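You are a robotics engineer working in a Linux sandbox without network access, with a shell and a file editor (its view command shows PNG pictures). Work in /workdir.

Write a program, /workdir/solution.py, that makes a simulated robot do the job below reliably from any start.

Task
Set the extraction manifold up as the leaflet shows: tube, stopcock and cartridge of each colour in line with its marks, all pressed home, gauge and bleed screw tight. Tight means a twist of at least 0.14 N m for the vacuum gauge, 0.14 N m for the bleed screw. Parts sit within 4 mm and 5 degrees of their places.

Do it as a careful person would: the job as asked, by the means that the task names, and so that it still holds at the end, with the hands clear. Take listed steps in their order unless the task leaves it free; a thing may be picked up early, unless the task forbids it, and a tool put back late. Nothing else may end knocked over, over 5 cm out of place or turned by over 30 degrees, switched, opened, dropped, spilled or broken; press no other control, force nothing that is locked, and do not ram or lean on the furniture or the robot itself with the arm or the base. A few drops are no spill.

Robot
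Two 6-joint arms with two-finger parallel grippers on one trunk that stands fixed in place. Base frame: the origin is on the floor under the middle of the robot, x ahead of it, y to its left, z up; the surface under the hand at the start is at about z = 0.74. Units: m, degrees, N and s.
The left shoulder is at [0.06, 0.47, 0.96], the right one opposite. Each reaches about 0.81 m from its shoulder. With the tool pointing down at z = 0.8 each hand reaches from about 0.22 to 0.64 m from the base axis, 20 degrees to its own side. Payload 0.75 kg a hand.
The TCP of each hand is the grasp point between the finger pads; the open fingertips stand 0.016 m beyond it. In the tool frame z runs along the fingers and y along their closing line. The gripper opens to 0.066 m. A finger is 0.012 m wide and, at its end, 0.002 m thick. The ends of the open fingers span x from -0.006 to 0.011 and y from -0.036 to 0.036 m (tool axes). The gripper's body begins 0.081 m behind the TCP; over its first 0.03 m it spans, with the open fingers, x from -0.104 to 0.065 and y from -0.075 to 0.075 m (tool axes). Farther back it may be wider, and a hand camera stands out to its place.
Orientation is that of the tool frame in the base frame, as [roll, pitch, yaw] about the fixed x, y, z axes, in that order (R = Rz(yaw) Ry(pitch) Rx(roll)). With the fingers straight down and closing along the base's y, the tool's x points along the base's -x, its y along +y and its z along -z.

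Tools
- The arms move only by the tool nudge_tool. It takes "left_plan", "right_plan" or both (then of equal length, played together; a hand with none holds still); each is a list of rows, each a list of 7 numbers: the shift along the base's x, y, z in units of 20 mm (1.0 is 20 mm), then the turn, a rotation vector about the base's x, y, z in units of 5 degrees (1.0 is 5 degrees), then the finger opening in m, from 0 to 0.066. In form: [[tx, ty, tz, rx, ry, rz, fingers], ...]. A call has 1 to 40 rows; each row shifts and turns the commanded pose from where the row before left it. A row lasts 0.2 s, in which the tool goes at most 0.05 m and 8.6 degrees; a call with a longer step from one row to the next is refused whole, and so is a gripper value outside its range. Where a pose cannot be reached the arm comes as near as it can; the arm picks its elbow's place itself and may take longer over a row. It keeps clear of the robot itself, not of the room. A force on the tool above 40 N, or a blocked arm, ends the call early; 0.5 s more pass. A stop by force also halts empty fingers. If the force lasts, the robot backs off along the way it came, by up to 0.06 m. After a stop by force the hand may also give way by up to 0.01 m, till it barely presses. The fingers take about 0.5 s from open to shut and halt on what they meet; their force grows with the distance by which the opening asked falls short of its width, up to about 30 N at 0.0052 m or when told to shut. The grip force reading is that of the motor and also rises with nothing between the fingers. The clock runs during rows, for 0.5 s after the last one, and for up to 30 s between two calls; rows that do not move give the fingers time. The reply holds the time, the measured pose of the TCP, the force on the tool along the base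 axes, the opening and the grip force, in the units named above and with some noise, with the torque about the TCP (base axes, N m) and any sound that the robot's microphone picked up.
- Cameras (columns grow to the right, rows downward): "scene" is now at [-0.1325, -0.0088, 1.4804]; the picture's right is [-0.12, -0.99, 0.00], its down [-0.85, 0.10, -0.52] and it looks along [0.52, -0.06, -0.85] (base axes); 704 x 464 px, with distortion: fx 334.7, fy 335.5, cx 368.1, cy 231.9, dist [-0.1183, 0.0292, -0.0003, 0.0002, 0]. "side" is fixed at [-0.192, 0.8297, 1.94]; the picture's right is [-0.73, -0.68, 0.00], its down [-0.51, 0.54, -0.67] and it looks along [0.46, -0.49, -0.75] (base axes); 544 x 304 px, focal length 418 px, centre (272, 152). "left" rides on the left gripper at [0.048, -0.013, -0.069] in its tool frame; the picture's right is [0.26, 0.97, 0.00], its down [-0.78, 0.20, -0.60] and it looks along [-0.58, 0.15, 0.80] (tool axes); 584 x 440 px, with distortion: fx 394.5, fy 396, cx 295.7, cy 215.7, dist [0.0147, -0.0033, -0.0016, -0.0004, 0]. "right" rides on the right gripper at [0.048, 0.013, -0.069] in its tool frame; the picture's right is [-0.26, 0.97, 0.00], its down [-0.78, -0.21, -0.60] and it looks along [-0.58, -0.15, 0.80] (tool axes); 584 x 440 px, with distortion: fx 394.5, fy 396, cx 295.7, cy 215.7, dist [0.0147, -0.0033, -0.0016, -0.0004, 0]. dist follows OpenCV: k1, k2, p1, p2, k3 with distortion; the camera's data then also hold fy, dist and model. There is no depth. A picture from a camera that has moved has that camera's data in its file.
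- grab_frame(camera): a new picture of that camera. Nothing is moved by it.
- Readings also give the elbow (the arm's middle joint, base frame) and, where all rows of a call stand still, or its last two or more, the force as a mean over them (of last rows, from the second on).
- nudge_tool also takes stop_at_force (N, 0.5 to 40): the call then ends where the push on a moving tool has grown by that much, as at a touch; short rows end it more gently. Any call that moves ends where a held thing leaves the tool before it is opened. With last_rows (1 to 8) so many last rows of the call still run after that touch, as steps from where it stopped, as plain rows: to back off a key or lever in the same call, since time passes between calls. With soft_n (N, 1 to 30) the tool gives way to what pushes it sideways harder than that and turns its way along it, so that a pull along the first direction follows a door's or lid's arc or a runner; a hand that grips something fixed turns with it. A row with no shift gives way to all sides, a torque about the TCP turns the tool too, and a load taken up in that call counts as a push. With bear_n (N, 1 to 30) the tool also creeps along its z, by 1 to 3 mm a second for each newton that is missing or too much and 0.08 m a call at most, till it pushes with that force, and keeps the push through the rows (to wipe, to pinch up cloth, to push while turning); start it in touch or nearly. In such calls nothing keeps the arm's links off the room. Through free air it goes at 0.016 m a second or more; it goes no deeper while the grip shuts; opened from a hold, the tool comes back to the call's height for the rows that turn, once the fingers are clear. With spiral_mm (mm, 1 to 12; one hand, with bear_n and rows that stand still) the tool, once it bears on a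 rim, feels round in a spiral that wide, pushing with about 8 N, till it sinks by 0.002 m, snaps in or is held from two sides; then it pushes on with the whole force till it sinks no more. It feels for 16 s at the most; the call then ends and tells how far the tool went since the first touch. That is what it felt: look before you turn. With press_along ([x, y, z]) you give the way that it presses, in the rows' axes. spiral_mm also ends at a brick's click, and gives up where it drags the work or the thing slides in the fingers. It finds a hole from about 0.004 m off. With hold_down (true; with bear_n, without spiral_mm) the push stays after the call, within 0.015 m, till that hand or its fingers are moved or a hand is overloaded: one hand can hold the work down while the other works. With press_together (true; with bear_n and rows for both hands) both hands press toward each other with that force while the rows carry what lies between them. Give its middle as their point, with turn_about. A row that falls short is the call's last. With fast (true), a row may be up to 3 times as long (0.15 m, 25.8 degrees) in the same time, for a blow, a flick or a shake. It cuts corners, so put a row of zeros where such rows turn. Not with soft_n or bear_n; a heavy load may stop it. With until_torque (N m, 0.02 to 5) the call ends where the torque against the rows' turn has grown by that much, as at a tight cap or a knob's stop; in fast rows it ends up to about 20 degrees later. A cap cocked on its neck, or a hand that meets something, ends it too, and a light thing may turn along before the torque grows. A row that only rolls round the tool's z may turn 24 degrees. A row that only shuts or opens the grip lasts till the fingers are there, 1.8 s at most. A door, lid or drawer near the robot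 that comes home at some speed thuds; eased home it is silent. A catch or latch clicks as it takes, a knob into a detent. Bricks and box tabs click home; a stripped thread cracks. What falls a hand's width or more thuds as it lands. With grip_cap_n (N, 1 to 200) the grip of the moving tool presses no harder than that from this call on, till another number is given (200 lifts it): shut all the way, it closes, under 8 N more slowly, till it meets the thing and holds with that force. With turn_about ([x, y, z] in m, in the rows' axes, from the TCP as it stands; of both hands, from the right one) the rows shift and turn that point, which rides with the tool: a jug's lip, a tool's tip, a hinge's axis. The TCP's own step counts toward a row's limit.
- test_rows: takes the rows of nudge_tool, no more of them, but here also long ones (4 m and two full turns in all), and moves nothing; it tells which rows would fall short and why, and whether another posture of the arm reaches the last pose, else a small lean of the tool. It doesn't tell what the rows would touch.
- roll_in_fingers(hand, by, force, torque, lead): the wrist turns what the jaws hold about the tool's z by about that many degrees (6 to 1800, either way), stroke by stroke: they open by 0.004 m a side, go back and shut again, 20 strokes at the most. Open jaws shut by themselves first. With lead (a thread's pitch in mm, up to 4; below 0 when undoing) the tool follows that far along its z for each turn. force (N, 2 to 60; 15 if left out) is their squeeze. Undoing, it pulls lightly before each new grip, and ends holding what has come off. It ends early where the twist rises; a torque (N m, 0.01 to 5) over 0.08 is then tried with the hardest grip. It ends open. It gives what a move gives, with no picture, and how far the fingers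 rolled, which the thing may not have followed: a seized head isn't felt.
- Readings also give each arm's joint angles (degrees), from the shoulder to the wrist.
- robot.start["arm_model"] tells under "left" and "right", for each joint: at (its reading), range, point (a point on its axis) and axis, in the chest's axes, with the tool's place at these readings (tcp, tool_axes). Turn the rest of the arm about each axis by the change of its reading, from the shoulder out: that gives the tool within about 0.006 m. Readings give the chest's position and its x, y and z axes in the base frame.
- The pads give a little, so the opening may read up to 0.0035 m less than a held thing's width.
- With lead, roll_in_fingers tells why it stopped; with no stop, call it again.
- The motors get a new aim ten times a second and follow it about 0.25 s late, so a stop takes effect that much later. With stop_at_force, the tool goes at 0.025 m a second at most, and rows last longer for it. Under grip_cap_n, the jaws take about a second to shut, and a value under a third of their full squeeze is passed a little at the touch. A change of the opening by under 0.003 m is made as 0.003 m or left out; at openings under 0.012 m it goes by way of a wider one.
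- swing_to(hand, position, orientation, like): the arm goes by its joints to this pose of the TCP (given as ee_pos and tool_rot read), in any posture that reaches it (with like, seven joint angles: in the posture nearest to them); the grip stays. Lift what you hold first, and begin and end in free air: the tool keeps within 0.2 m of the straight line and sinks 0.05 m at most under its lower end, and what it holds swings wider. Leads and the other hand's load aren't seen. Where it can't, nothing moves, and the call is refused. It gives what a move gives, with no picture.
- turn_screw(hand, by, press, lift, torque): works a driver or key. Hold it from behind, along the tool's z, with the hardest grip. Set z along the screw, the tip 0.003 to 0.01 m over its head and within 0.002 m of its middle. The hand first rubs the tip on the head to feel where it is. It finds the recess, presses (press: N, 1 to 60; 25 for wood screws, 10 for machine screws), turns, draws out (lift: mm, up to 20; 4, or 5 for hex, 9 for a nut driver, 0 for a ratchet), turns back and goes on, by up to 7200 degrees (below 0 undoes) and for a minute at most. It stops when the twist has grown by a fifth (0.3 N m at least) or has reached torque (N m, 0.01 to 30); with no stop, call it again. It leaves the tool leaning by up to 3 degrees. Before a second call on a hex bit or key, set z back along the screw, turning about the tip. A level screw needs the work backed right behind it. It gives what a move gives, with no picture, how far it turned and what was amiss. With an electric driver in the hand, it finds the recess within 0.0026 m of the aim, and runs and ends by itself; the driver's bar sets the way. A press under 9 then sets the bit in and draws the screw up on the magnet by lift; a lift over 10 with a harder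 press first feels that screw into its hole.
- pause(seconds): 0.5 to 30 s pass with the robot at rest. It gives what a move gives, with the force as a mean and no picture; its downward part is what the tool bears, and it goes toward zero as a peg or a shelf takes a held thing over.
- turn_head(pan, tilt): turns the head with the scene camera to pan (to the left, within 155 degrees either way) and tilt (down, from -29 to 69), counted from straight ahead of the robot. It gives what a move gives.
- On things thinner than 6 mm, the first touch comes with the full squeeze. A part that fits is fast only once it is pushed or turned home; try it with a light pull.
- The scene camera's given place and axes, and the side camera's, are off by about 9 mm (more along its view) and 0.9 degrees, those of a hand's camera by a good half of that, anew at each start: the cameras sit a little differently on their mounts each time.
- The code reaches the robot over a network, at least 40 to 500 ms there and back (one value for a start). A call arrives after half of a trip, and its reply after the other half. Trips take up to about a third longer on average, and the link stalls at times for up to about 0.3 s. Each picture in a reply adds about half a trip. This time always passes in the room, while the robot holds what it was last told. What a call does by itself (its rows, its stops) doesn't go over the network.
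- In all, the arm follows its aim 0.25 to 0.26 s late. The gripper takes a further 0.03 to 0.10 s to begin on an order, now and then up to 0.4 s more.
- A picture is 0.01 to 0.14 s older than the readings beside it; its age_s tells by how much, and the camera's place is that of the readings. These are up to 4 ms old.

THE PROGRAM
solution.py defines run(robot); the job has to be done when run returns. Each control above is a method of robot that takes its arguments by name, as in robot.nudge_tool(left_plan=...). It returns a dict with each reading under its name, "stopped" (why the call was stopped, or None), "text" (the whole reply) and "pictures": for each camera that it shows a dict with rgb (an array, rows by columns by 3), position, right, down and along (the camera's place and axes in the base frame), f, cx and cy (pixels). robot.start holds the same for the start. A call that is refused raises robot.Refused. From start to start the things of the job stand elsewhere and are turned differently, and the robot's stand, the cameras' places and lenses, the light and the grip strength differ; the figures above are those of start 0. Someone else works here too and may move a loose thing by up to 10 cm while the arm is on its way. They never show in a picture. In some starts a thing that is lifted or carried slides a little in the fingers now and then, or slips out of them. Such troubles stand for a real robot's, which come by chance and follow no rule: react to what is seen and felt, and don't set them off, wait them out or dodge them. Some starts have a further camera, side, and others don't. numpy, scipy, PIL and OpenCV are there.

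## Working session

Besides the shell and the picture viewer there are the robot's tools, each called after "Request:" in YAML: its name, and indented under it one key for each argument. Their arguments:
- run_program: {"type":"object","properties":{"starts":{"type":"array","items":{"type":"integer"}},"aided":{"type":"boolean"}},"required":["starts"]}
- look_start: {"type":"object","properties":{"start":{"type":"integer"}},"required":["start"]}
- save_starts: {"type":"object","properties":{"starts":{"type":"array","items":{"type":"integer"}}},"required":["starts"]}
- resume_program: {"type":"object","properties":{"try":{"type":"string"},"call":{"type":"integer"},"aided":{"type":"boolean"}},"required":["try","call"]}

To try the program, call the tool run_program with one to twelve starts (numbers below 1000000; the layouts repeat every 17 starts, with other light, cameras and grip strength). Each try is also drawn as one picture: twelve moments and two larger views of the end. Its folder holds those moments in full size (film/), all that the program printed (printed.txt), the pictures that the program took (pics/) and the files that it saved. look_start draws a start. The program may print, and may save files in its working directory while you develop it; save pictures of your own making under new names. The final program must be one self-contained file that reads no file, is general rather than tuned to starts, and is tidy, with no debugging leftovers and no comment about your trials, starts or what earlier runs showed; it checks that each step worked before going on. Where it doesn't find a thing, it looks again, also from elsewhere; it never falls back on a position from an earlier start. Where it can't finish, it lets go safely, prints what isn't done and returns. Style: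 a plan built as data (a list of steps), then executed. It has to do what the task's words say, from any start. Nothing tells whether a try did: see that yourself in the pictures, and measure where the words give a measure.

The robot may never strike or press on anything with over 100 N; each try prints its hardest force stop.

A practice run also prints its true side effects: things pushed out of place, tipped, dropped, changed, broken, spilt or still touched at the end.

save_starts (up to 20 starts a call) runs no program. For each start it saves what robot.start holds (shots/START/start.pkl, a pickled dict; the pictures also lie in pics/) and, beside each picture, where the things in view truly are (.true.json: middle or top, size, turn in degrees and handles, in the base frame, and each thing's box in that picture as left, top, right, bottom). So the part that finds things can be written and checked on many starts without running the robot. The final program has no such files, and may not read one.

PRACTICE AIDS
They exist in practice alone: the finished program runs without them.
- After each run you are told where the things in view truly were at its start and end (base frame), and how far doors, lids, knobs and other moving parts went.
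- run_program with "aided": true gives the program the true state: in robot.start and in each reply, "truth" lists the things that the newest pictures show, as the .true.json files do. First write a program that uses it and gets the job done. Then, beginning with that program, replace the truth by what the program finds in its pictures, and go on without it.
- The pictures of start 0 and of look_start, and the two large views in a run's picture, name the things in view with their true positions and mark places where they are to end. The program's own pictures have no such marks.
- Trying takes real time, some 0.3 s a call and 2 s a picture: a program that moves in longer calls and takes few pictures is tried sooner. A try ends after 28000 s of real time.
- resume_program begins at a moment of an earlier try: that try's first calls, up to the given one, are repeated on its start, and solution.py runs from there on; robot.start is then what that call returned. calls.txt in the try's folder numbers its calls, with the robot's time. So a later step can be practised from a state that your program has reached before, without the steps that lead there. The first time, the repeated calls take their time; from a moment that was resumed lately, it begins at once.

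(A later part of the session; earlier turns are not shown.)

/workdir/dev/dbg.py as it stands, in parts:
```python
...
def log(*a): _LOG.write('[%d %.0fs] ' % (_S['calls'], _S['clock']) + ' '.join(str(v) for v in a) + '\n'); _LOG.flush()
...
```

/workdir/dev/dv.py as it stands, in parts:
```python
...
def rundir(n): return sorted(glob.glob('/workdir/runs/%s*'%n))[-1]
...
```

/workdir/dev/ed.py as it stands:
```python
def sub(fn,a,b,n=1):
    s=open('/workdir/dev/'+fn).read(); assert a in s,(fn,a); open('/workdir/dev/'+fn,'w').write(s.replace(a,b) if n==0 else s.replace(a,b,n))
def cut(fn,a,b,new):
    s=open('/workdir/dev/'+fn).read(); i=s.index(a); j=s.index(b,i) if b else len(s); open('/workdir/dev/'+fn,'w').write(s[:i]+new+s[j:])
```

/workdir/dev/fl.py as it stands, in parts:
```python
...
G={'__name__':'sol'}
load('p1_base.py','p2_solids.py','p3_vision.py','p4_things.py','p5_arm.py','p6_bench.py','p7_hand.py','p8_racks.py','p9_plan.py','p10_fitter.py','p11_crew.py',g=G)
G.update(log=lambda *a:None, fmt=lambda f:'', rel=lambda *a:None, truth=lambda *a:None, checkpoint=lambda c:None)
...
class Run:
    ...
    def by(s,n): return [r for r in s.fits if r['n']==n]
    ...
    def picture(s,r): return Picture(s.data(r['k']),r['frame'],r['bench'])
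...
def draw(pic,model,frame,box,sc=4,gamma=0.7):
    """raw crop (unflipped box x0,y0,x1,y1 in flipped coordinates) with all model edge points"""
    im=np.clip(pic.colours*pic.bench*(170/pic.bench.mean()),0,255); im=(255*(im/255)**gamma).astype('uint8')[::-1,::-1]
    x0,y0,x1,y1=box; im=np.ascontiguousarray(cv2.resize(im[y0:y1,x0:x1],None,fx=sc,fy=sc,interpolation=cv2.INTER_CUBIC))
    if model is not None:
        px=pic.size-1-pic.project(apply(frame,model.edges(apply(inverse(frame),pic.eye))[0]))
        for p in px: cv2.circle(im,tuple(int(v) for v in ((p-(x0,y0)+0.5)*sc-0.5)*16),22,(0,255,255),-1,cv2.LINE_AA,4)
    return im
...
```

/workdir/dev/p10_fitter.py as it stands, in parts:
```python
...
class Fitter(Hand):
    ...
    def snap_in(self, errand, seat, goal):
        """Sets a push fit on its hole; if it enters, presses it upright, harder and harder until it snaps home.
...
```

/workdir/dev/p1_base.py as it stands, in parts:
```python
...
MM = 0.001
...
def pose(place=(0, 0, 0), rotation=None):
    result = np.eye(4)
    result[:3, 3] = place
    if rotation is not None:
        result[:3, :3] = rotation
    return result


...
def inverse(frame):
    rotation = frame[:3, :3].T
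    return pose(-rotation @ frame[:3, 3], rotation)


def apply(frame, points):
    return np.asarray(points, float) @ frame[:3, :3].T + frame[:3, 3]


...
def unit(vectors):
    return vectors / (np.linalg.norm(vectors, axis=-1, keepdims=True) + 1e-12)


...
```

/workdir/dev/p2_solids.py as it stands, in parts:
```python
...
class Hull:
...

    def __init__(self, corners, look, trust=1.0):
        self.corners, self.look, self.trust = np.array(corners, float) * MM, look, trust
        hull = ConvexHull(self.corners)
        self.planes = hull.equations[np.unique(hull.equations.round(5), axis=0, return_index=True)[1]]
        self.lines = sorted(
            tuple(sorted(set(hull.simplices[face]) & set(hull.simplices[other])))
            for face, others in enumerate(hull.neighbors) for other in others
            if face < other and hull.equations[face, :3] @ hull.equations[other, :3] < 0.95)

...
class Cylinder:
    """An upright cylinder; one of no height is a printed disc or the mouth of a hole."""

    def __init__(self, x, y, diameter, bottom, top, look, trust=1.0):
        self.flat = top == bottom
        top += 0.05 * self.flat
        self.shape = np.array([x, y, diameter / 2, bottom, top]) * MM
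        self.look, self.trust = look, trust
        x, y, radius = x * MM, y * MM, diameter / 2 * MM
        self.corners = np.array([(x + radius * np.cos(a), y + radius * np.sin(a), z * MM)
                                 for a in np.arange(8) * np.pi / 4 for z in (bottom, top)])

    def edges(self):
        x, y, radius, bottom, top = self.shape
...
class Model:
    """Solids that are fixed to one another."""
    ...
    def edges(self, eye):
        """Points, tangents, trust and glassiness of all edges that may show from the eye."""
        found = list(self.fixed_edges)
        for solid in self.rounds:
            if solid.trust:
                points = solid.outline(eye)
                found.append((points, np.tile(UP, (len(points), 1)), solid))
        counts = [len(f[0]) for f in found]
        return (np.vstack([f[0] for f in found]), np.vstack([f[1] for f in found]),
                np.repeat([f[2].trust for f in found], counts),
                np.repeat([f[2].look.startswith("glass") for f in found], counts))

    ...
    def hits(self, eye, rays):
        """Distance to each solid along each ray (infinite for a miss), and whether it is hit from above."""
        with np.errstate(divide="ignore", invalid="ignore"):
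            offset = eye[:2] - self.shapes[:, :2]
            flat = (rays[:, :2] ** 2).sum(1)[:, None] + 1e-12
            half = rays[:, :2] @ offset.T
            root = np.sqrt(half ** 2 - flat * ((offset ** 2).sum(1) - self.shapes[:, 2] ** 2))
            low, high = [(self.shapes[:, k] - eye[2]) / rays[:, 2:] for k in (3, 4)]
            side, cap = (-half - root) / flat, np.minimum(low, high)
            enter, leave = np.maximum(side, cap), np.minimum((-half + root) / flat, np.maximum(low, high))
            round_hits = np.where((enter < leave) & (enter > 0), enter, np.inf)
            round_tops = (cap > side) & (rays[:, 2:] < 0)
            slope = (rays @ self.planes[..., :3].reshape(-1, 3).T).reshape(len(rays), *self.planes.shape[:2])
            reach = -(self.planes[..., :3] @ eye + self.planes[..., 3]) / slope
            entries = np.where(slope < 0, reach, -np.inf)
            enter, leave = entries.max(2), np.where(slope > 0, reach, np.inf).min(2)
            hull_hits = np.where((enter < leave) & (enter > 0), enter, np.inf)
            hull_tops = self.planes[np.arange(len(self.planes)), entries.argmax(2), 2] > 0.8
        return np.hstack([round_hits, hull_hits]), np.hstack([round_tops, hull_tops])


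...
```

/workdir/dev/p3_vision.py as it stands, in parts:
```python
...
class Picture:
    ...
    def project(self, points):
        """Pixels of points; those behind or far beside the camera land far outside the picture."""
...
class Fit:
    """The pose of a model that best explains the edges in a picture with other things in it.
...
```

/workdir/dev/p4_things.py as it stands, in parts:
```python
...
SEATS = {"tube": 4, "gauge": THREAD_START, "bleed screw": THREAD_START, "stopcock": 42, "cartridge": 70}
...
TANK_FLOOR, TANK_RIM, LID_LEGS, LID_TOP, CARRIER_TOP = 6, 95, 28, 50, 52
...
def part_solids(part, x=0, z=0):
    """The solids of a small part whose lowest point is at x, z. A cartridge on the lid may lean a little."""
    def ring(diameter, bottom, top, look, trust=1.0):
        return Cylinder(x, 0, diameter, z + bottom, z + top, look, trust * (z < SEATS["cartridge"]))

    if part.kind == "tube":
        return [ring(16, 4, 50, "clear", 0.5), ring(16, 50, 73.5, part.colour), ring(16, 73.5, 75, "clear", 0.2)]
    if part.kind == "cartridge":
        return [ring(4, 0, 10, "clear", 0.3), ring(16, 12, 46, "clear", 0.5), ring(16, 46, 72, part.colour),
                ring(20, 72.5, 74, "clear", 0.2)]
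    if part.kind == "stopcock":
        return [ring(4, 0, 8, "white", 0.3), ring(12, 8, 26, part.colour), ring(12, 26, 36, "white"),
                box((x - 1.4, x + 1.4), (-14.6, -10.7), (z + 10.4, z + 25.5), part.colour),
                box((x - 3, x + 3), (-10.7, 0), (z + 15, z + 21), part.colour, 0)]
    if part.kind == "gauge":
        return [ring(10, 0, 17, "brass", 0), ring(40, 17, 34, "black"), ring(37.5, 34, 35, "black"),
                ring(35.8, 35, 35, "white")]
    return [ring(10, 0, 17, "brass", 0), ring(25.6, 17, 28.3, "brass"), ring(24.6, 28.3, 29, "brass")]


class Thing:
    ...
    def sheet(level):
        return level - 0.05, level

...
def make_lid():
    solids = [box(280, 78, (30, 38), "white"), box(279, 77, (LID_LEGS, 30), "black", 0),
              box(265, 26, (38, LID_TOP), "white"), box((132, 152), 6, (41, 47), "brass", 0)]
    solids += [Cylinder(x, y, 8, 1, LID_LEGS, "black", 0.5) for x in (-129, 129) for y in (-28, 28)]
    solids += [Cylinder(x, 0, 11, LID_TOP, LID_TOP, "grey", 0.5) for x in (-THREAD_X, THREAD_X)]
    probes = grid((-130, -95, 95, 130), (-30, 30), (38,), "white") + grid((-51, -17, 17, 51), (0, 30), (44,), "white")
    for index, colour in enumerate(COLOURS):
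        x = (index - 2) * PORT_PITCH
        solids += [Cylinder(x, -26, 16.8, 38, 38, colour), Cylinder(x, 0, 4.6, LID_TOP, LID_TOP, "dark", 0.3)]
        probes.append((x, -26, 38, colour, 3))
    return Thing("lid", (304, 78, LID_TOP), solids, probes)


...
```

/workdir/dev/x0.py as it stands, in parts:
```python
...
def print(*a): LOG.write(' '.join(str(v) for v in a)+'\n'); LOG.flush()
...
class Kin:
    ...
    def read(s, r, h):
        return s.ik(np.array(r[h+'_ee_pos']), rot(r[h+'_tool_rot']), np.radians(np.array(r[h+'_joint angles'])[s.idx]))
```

View /tmp/a.png

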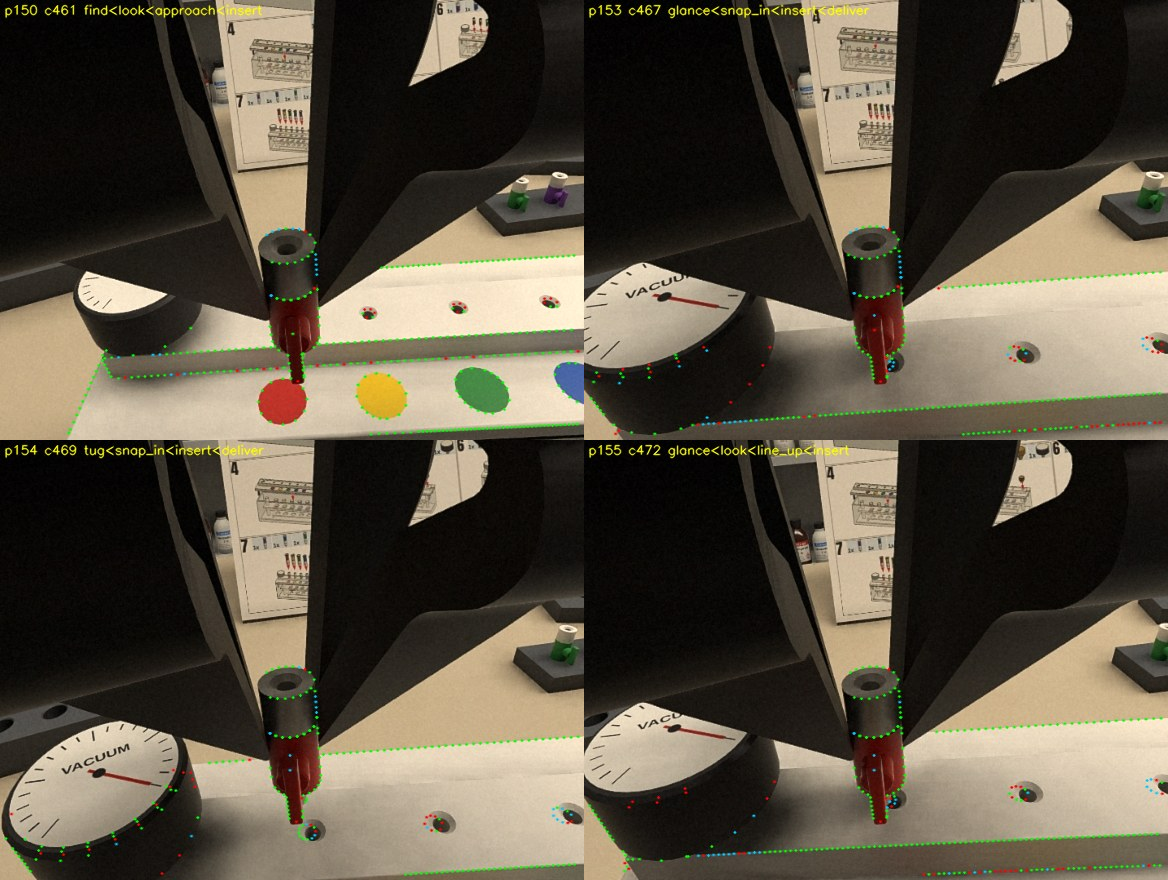

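```bash
cd /workdir/dev; cat > t63.py <<'E'
from fl import *
ims=[]
for run,ns in (('036_start34',(153,155)),('036_start42',None),('036_start49',None),('036_start41',None)):
    L=Run(run)
    if ns is None:
        ns=[r['n'] for r in L.fits if r['who'].startswith('glance<snap_in')][:1]
    for n in ns:
        r=[r for r in L.by(n) if r['who'].startswith('glance')][0]; pic=L.picture(r)
        for x in (-34,0):
            m=Model([Cylinder(x,0,4.6,50,50,'dark'),Cylinder(x,0,7.2,50,50,'dark')])
            c=pic.size-1-pic.project(apply(r['result'],(x*MM,0,.05))); b=(int(c[0])-32,int(c[1])-24,int(c[0])+32,int(c[1])+24)
            if b[0]<0 or b[2]>584 or b[3]>440: continue
            ims.append(draw(pic,None,r['result'],b,4)); ims.append(draw(pic,m,r['result'],b,4))
sheet(ims[:16],4)
E
python t63.py
```

```text
(no output)
```

View /tmp/a.png

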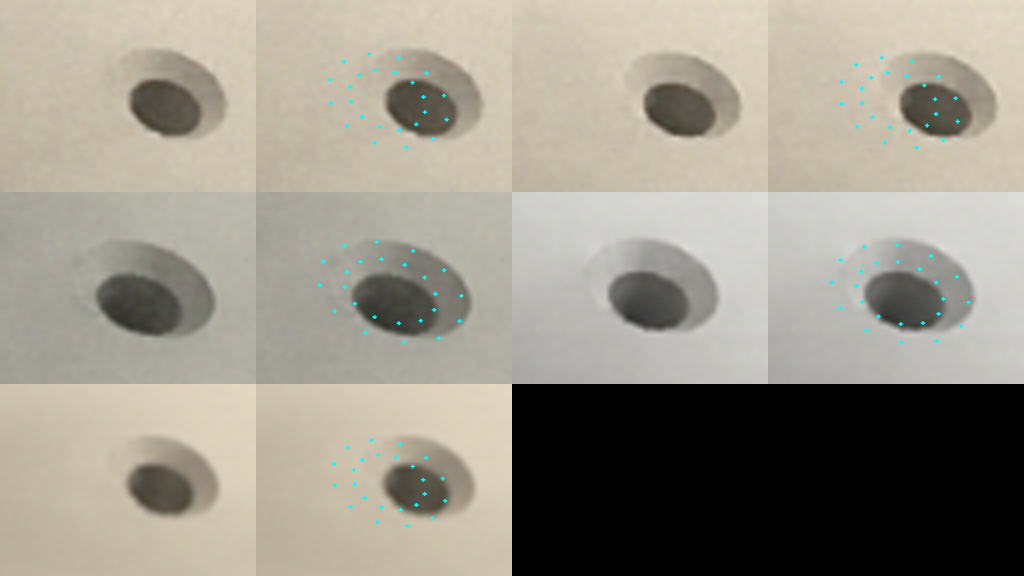

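```bash
cd /workdir/dev; for r in 40 43 45 47; do echo == $r; tail -12 /workdir/runs/036_start$r/log.txt | grep -E 'TRUE|nudge' | cut -c1-170; done; python - <<'E'
from dv import *
import re
ims=[]
for r in (40,43,45,47):
    d=rundir('036_start%d'%r); F=sorted([f for f in glob.glob(d+'/pics/*.png') if '/000_' not in f],key=lambda f:int(re.search(r'(\d+)_[^/]*$',f).group(1)))
    a=np.array(Image.open(F[-2]).convert('RGB'))[::-1,::-1]; b=np.array(Image.open(F[-1]).convert('RGB'))[130:350,200:540]
    ims+=[cv2.resize(a,(425,320)),cv2.resize(b,(425,275),interpolation=cv2.INTER_CUBIC)[np.r_[0:275,[274]*45]]]
sheet([ims[i] for i in (0,2,4,1,3,5,6,7)],3)
E
```

```text
== 40
[60 155s]     nudge l 1 grip<close_on<fetch<fit  F [ 1.8 -1.  10.7] w37.2 z797.9
[61 157s]     nudge l 8 go<rise<fetch<fit  F [-1.4 -1.1 -8.6] w37.2 z845.4
[63 161s]     nudge l 27 go<travel<put_in_tank<deliver  F [-1.3  0.7 -0.3] w0.0 z927.3 heard: thud stopped in row 13 (left hand): the held thing left the tool; the comman
[63 161s]    TRUE manifold tank [0.376, -0.025, 0.787] -86.0 0 [0.74, 0.835]
[64 161s]    TRUE tube carrier [0.317, 0.25, 0.782] -87.0 0 [0.74, 0.824]
[66 164s]    TRUE tube carrier [0.317, 0.25, 0.782] -87.0 0 [0.74, 0.824]
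== 43
[226 418s]     nudge r 1 grip<close_on<fetch<fit  F [ 1.8 -0.8 12. ] w25.8 z795.0
[227 420s]     nudge r 8 go<rise<fetch<fit  F [-1.1  1.1 -9.9] w25.8 z845.4
[229 425s]     nudge r 21 go<travel<put_in_tank<deliver  F [3.4 6.6 1.9] w0.0 z926.0 stopped in row 18 (right hand): the held thing left the tool; the commanded pose is n
[229 425s]    TRUE manifold tank [0.296, -0.006, 0.787] -82.0 0 [0.74, 0.835]
[230 425s]    TRUE manifold lid [0.283, -0.072, 0.832] -84.0 0 [0.807, 0.857]
[232 428s]    TRUE manifold lid [0.283, -0.072, 0.832] -84.0 0 [0.807, 0.857]
== 45
[362 852s]     nudge r 3 go<line_up<approach<fetch  F [-2.8 -1.6 -3. ] w40.3 z783.3
[363 854s]     nudge r 3 go<line_up<approach<fetch  F [-3.6 -2.7  0.4] w40.3 z783.3
[365 856s]     nudge r 1 grip<close_on<fetch<fit  F [ 0.5 -0.7  2.1] w24.6 z783.0
[366 859s]     nudge r 8 go<rise<fetch<fit  F [4.8 3.  1.2] w0.0 z832.4 stopped in row 8 (right hand): the held thing left the tool; the commanded pose is now the measure
[366 859s]    TRUE manifold tank [0.376, -0.01, 0.787] 93.0 0 [0.74, 0.835]
== 47
[192 394s]     nudge l 6 go<line_up<approach<fetch  F [ 2.9 -1.1  3. ] w25.0 z815.7
[194 396s]     nudge l 1 grip<close_on<fetch<fit  F [ 4.3 -1.2  8.7] w14.5 z814.4
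[195 398s]     nudge l 8 go<rise<fetch<fit  F [-2.8  1.5 -1.1] w0.0 z854.5 stopped in row 6 (left hand): the held thing left the tool; the commanded pose is now the measu
[195 398s]    TRUE manifold tank [0.327, 0.008, 0.787] -91.0 0 [0.74, 0.835]
[196 398s]    TRUE red collection tube [0.472, 0.263, 0.782] -99.0 0 [0.744, 0.819]
[198 401s]    TRUE red collection tube [0.472, 0.263, 0.781] -99.0 0 [0.744, 0.819]
```

View /tmp/a.png

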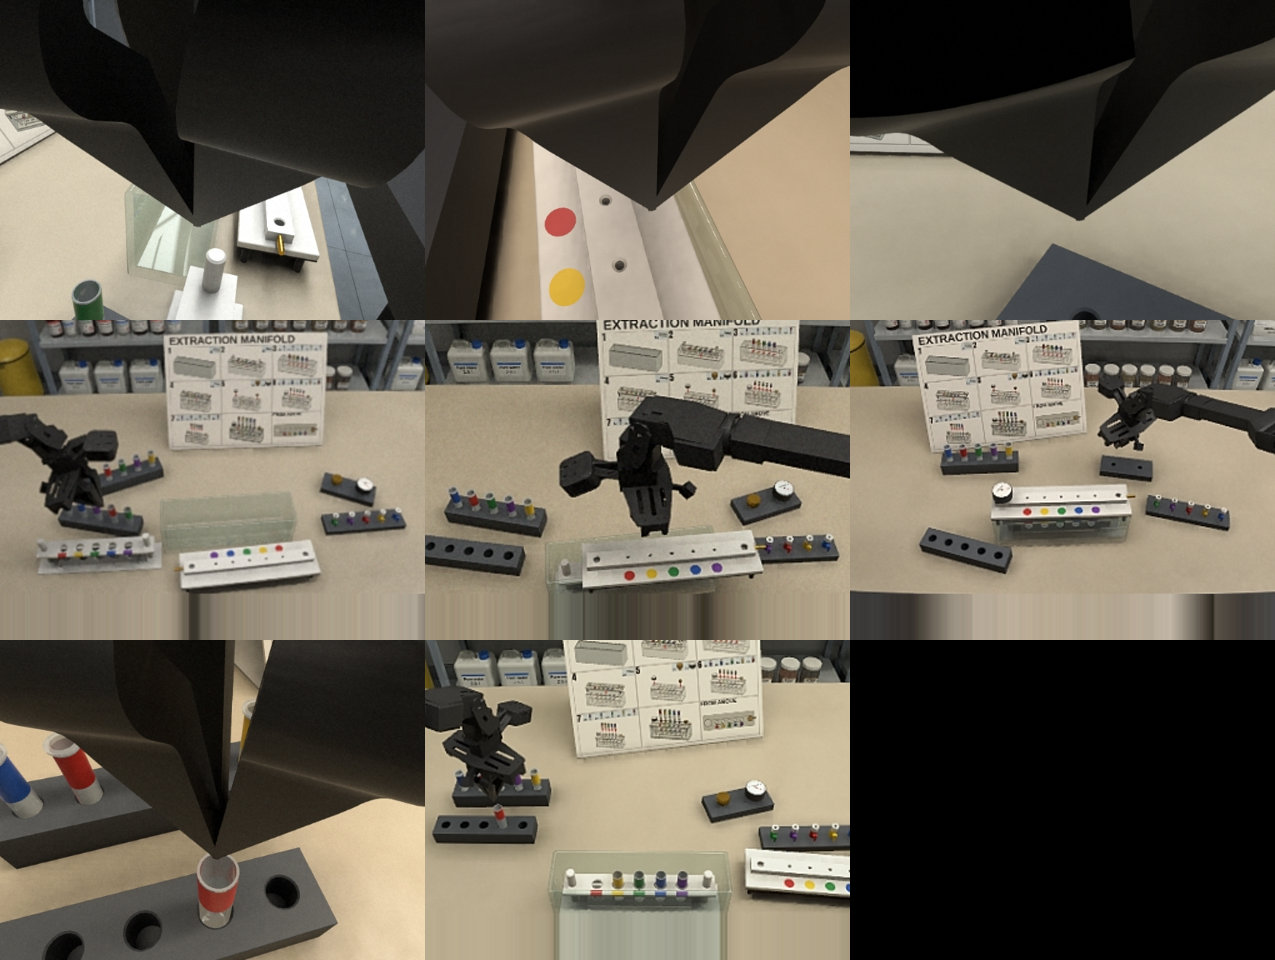

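View /workdir/runs/036_start45/film.png

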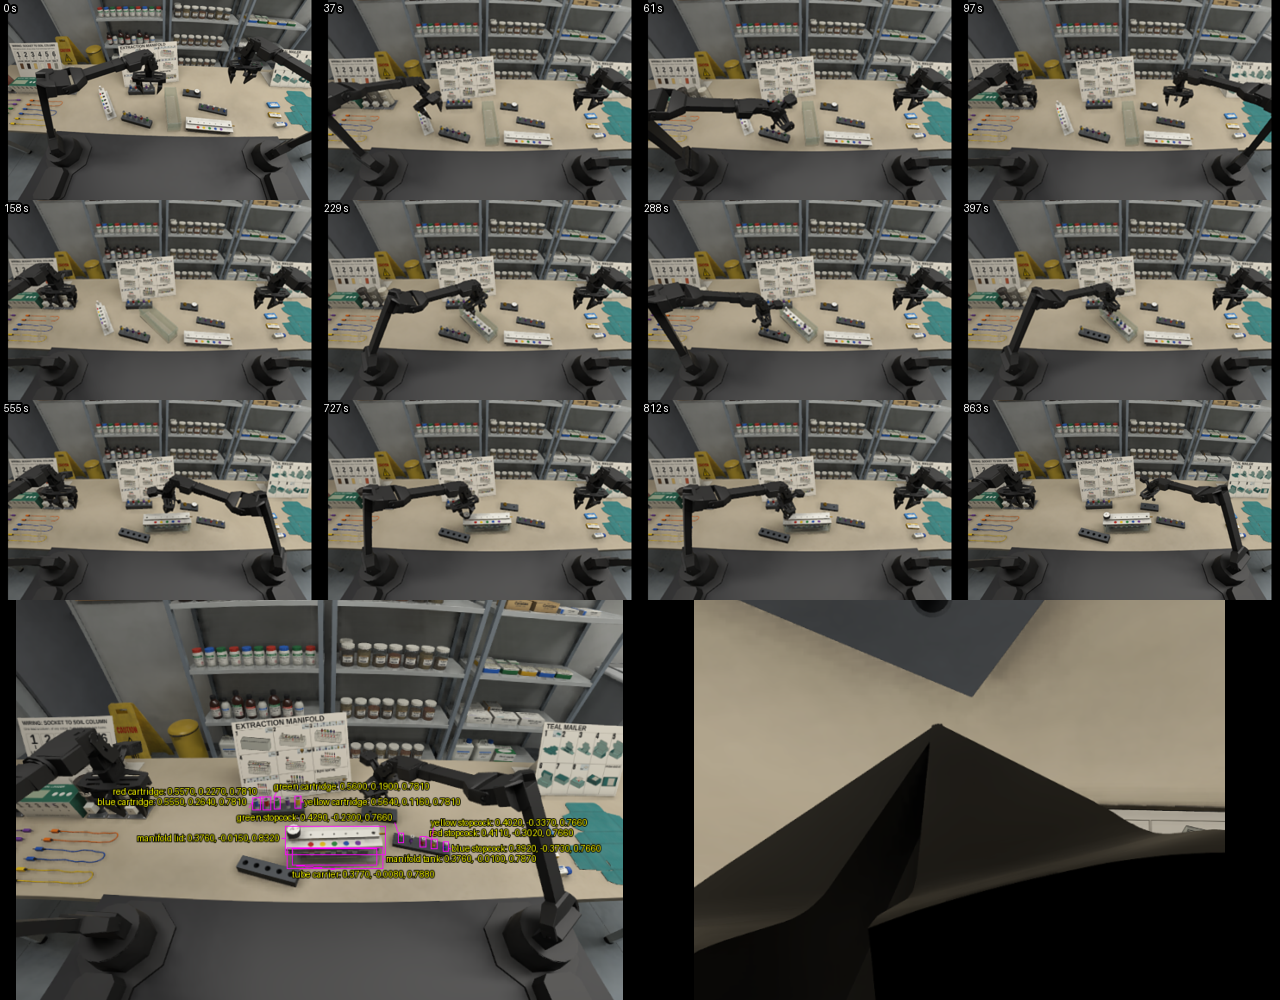

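```bash
cd /workdir/dev
cat > /tmp/e.py <<'E'
from ed import *
sub('p2_solids.py','''    """An upright cylinder; one of no height is a printed disc or the mouth of a hole."""

    def __init__(self, x, y, diameter, bottom, top, look, trust=1.0):
        self.flat = top == bottom
''','''    """An upright cylinder; one of no height is a printed disc or the mouth of a hole. A countersunk mouth
    shows through the last few mm of what lies over it."""

    def __init__(self, x, y, diameter, bottom, top, look, trust=1.0, through=0):
        self.flat, self.through = top == bottom, through * MM
''')
sub('p2_solids.py','''    def __init__(self, corners, look, trust=1.0):
        self.corners''','''    through = 0

    def __init__(self, corners, look, trust=1.0):
        self.corners''')
sub('p2_solids.py','''        return (np.vstack([f[0] for f in found]), np.vstack([f[1] for f in found]),
''','''        return (np.vstack([f[0] + f[2].through * unit(eye - f[0]) for f in found]), np.vstack([f[1] for f in found]),
''')
sub('p2_solids.py','''np.where((enter < leave) & (enter > 0), enter, np.inf)
            round_tops''','''np.where((enter < leave) & (enter > 0), enter, np.inf) - [s.through for s in self.rounds]
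            round_tops''')
sub('p4_things.py','Cylinder(x, 0, 4.6, LID_TOP, LID_TOP, "dark", 0.3)]','Cylinder(x, 0, 4.3, LID_TOP - 1.3, LID_TOP - 1.3, "dark", 2, 3)]')
sub('p4_things.py','''A cartridge on the lid may lean a little."""''','''What stands high on the lid is no guide
    to the lid's pose."""''')
sub('p4_things.py','trust * (z < SEATS["cartridge"])','trust * (z <= SEATS["stopcock"])')
E
PYTHONPATH=. python /tmp/e.py; cat > t64.py <<'E'
from fl import *
import sys
Cylinder.through=0
def remodel(m,trust,sunk,d,gauge):
    out=[]
    for s in m.solids:
        if isinstance(s,Cylinder):
            x,y,r,b,t=s.shape/MM
            if s.flat and abs(r-2.3)<.01: s=Cylinder(x,y,d,50-sunk,50-sunk,'dark',trust,3*(sunk>0))
            elif abs(abs(x)-116)<1 and b>51 and not gauge: s=Cylinder(x,y,2*r,b,b if s.flat else t,s.look,0)
        out.append(s)
    return Model(out)
V=[(0.3,0,4.6,1),(0.3,0,4.6,0),(1,1.3,4.3,0),(2,1.3,4.3,0),(3,1.3,4.3,0)]
res=[]
for run in ('036_start34','036_start41','036_start42','036_start49','036_start39','036_start35'):
    L=Run(run); txt=open(L.d+'/log.txt').read()
    for m in re.finditer(r'fit p(\d+) glance<snap_in[^\n]*\n[^\n]*load \((\S+) (\S+) (\S+)\|[^\n]*\n[^\n]*TRUE (\w+) stopcock in lid \[\s*\S+\s+\S+\s+128[^\n]*\n[^\n]*\n[^\n]*PUSH 16',txt):
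        rs=L.by(int(m[1])); r=[r for r in rs if r['who'].startswith('glance')][0]; pic=L.picture(r)
        load=apply(r['result'],r['kw']['pivot']+(np.array([float(m[2]),float(m[3]),float(m[4])-8]))*MM)
        row=[]
        for v in V:
            f=Fit(pic,remodel(r['model'],*v),r['others'],r['guess'],*r['a'],**r['kw'])
            row.append(np.r_[(apply(inverse(f.frame),load)-r['kw']['pivot'])*1e3+(0,0,7),f.support])
        res.append(row)
        if m[5] in('red','yellow'): print(run[-2:],m[5][0],*['%5.1f %4.1f %4.1f s%.2f |'%tuple(x) for x in row])
res=np.array(res); print(len(res)); print(res.mean(0).round(2)); print(res.std(0).round(2))
E
python t64.py
```

```text
34 r   1.3 -1.0  2.4 s0.78 |   1.3 -1.0  2.4 s0.79 |   1.3 -1.0  2.4 s0.77 |   1.3 -1.0  2.4 s0.75 |   1.3 -1.0  2.4 s0.73 |
34 y   0.3 -0.6  1.9 s0.66 |   0.3 -0.6  1.9 s0.66 |   0.2 -0.5  1.7 s0.65 |  -1.0 -0.1  0.8 s0.71 |  -0.9  0.0  0.6 s0.71 |
41 r   0.9 -1.0  2.2 s0.74 |   0.9 -1.1  2.3 s0.77 |   0.8 -1.0  2.3 s0.75 |   0.4 -0.9  2.1 s0.70 |  -0.6 -1.1  2.3 s0.69 |
41 y   0.4 -0.1  1.2 s0.82 |   0.4 -0.1  1.2 s0.82 |   0.4 -0.1  1.2 s0.80 |   0.2 -0.0  1.0 s0.79 |  -0.3  0.1  0.7 s0.80 |
42 r  -0.2 -0.1  0.9 s0.71 |  -0.2 -0.2  1.0 s0.77 |  -0.5 -0.0  0.8 s0.75 |  -0.5 -0.0  0.8 s0.76 |  -0.6  0.0  0.8 s0.77 |
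42 y   0.0  0.2  0.2 s0.84 |   0.0  0.2  0.2 s0.83 |  -0.0  0.2  0.1 s0.84 |  -0.0  0.2  0.1 s0.86 |  -0.0  0.2  0.1 s0.86 |
49 r   0.2  0.4  0.5 s0.79 |  -0.2  0.2  0.8 s0.73 |  -0.3  0.6  0.2 s0.81 |  -0.2  0.7  0.0 s0.84 |  -0.1  0.7 -0.1 s0.84 |
49 y   0.2 -0.6  1.3 s0.75 |   0.2 -0.6  1.3 s0.75 |  -0.1 -0.3  0.8 s0.76 |  -0.2 -0.2  0.4 s0.79 |  -0.2 -0.2  0.4 s0.77 |
39 r  -0.2  0.7  0.4 s0.73 |  -0.3  0.6  0.5 s0.72 |  -0.6  0.6  0.5 s0.73 |  -0.6  0.6  0.5 s0.73 |  -0.6  0.6  0.5 s0.74 |
39 y   0.0  0.7  0.1 s0.81 |  -0.0  0.7  0.1 s0.81 |  -0.1  0.8 -0.1 s0.83 |  -0.1  0.9 -0.1 s0.85 |  -0.1  0.9 -0.2 s0.84 |
35 r   0.1  0.0  1.1 s0.72 |  -0.1 -0.1  1.1 s0.77 |  -0.4  0.1  0.9 s0.78 |  -0.5  0.2  0.8 s0.78 |  -0.6  0.2  0.8 s0.78 |
35 y  -0.3  0.6  0.0 s0.86 |  -0.3  0.6 -0.0 s0.88 |  -0.3  0.7 -0.1 s0.90 |  -0.4  0.7 -0.2 s0.91 |  -0.4  0.7 -0.2 s0.92 |
23
[[ 0.12  0.07  0.37  0.79]
 [ 0.08  0.05  0.39  0.8 ]
 [ 0.01  0.11  0.29  0.81]
 [-0.09  0.17  0.19  0.82]
 [-0.16  0.18  0.15  0.82]]
[[0.37 0.51 0.94 0.07]
 [0.37 0.5  0.95 0.07]
 [0.41 0.52 0.92 0.07]
 [0.42 0.5  0.85 0.07]
 [0.41 0.52 0.85 0.07]]
```

```bash
cd /workdir/dev; ls; wc -l p*.py dbg.py drun.py; cat b.sh
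```

```text
TR.pkl
b.sh
bak5
bak6
bak7
bak8
dbg.py
drun.py
dv.py
e1.py
e10.py
e11.py
e12.py
e2.py
e3.py
e4.py
e40.py
e5.py
e50.py
e51.py
e6.py
e7.py
e8.py
e9.py
ed.py
fl.py
geo.py
l.sh
m.py
maps.pkl
mk.sh
mont.py
p10_fitter.py
p11_crew.py
p1_base.py
p2_solids.py
p3_vision.py
p4_things.py
p5_arm.py
p6_bench.py
p7_hand.py
p8_racks.py
p9_plan.py
plot.py
r.py
s.sh
t1.py
t10.py
t11.py
t12.py
t13.py
t14.py
t15.py
t16.py
t17.py
t18.py
t19.py
t2.py
t20.py
t21.py
t22.py
t23.py
t24.py
t25.py
t26.py
t27.py
t28.py
t29.py
t3.py
t30.py
t31.py
t32.py
t33.py
t34.py
t4.py
t40.py
t41.py
t5.py
t50.py
t51.py
t52.py
t53.py
t54.py
t55.py
t56.py
t57.py
t58.py
t59.py
t6.py
t60.py
t61.py
t62.py
t63.py
t64.py
t7.py
t8.py
t9.py
x.sh
x0.py
xrun.py
   383 p10_fitter.py
   201 p11_crew.py
   109 p1_base.py
   164 p2_solids.py
   290 p3_vision.py
   176 p4_things.py
   209 p5_arm.py
    75 p6_bench.py
   228 p7_hand.py
   100 p8_racks.py
   233 p9_plan.py
    13 plot.py
    63 dbg.py
    37 drun.py
  2281 total
#!/bin/bash
# b.sh [last step] [run call] -> dev solution.py
cd /workdir/dev; R=None; [ -n "$2" ] && R="'$(ls -d /workdir/runs/$2*/ | tail -1)ck$3.pkl'"
echo "RESUME, LAST = $R, ${1:-99}" > /tmp/cfg.py
./mk.sh p1_base.py p2_solids.py p3_vision.py p4_things.py p5_arm.py p6_bench.py p7_hand.py p8_racks.py p9_plan.py p10_fitter.py p11_crew.py dbg.py /tmp/cfg.py drun.py
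```

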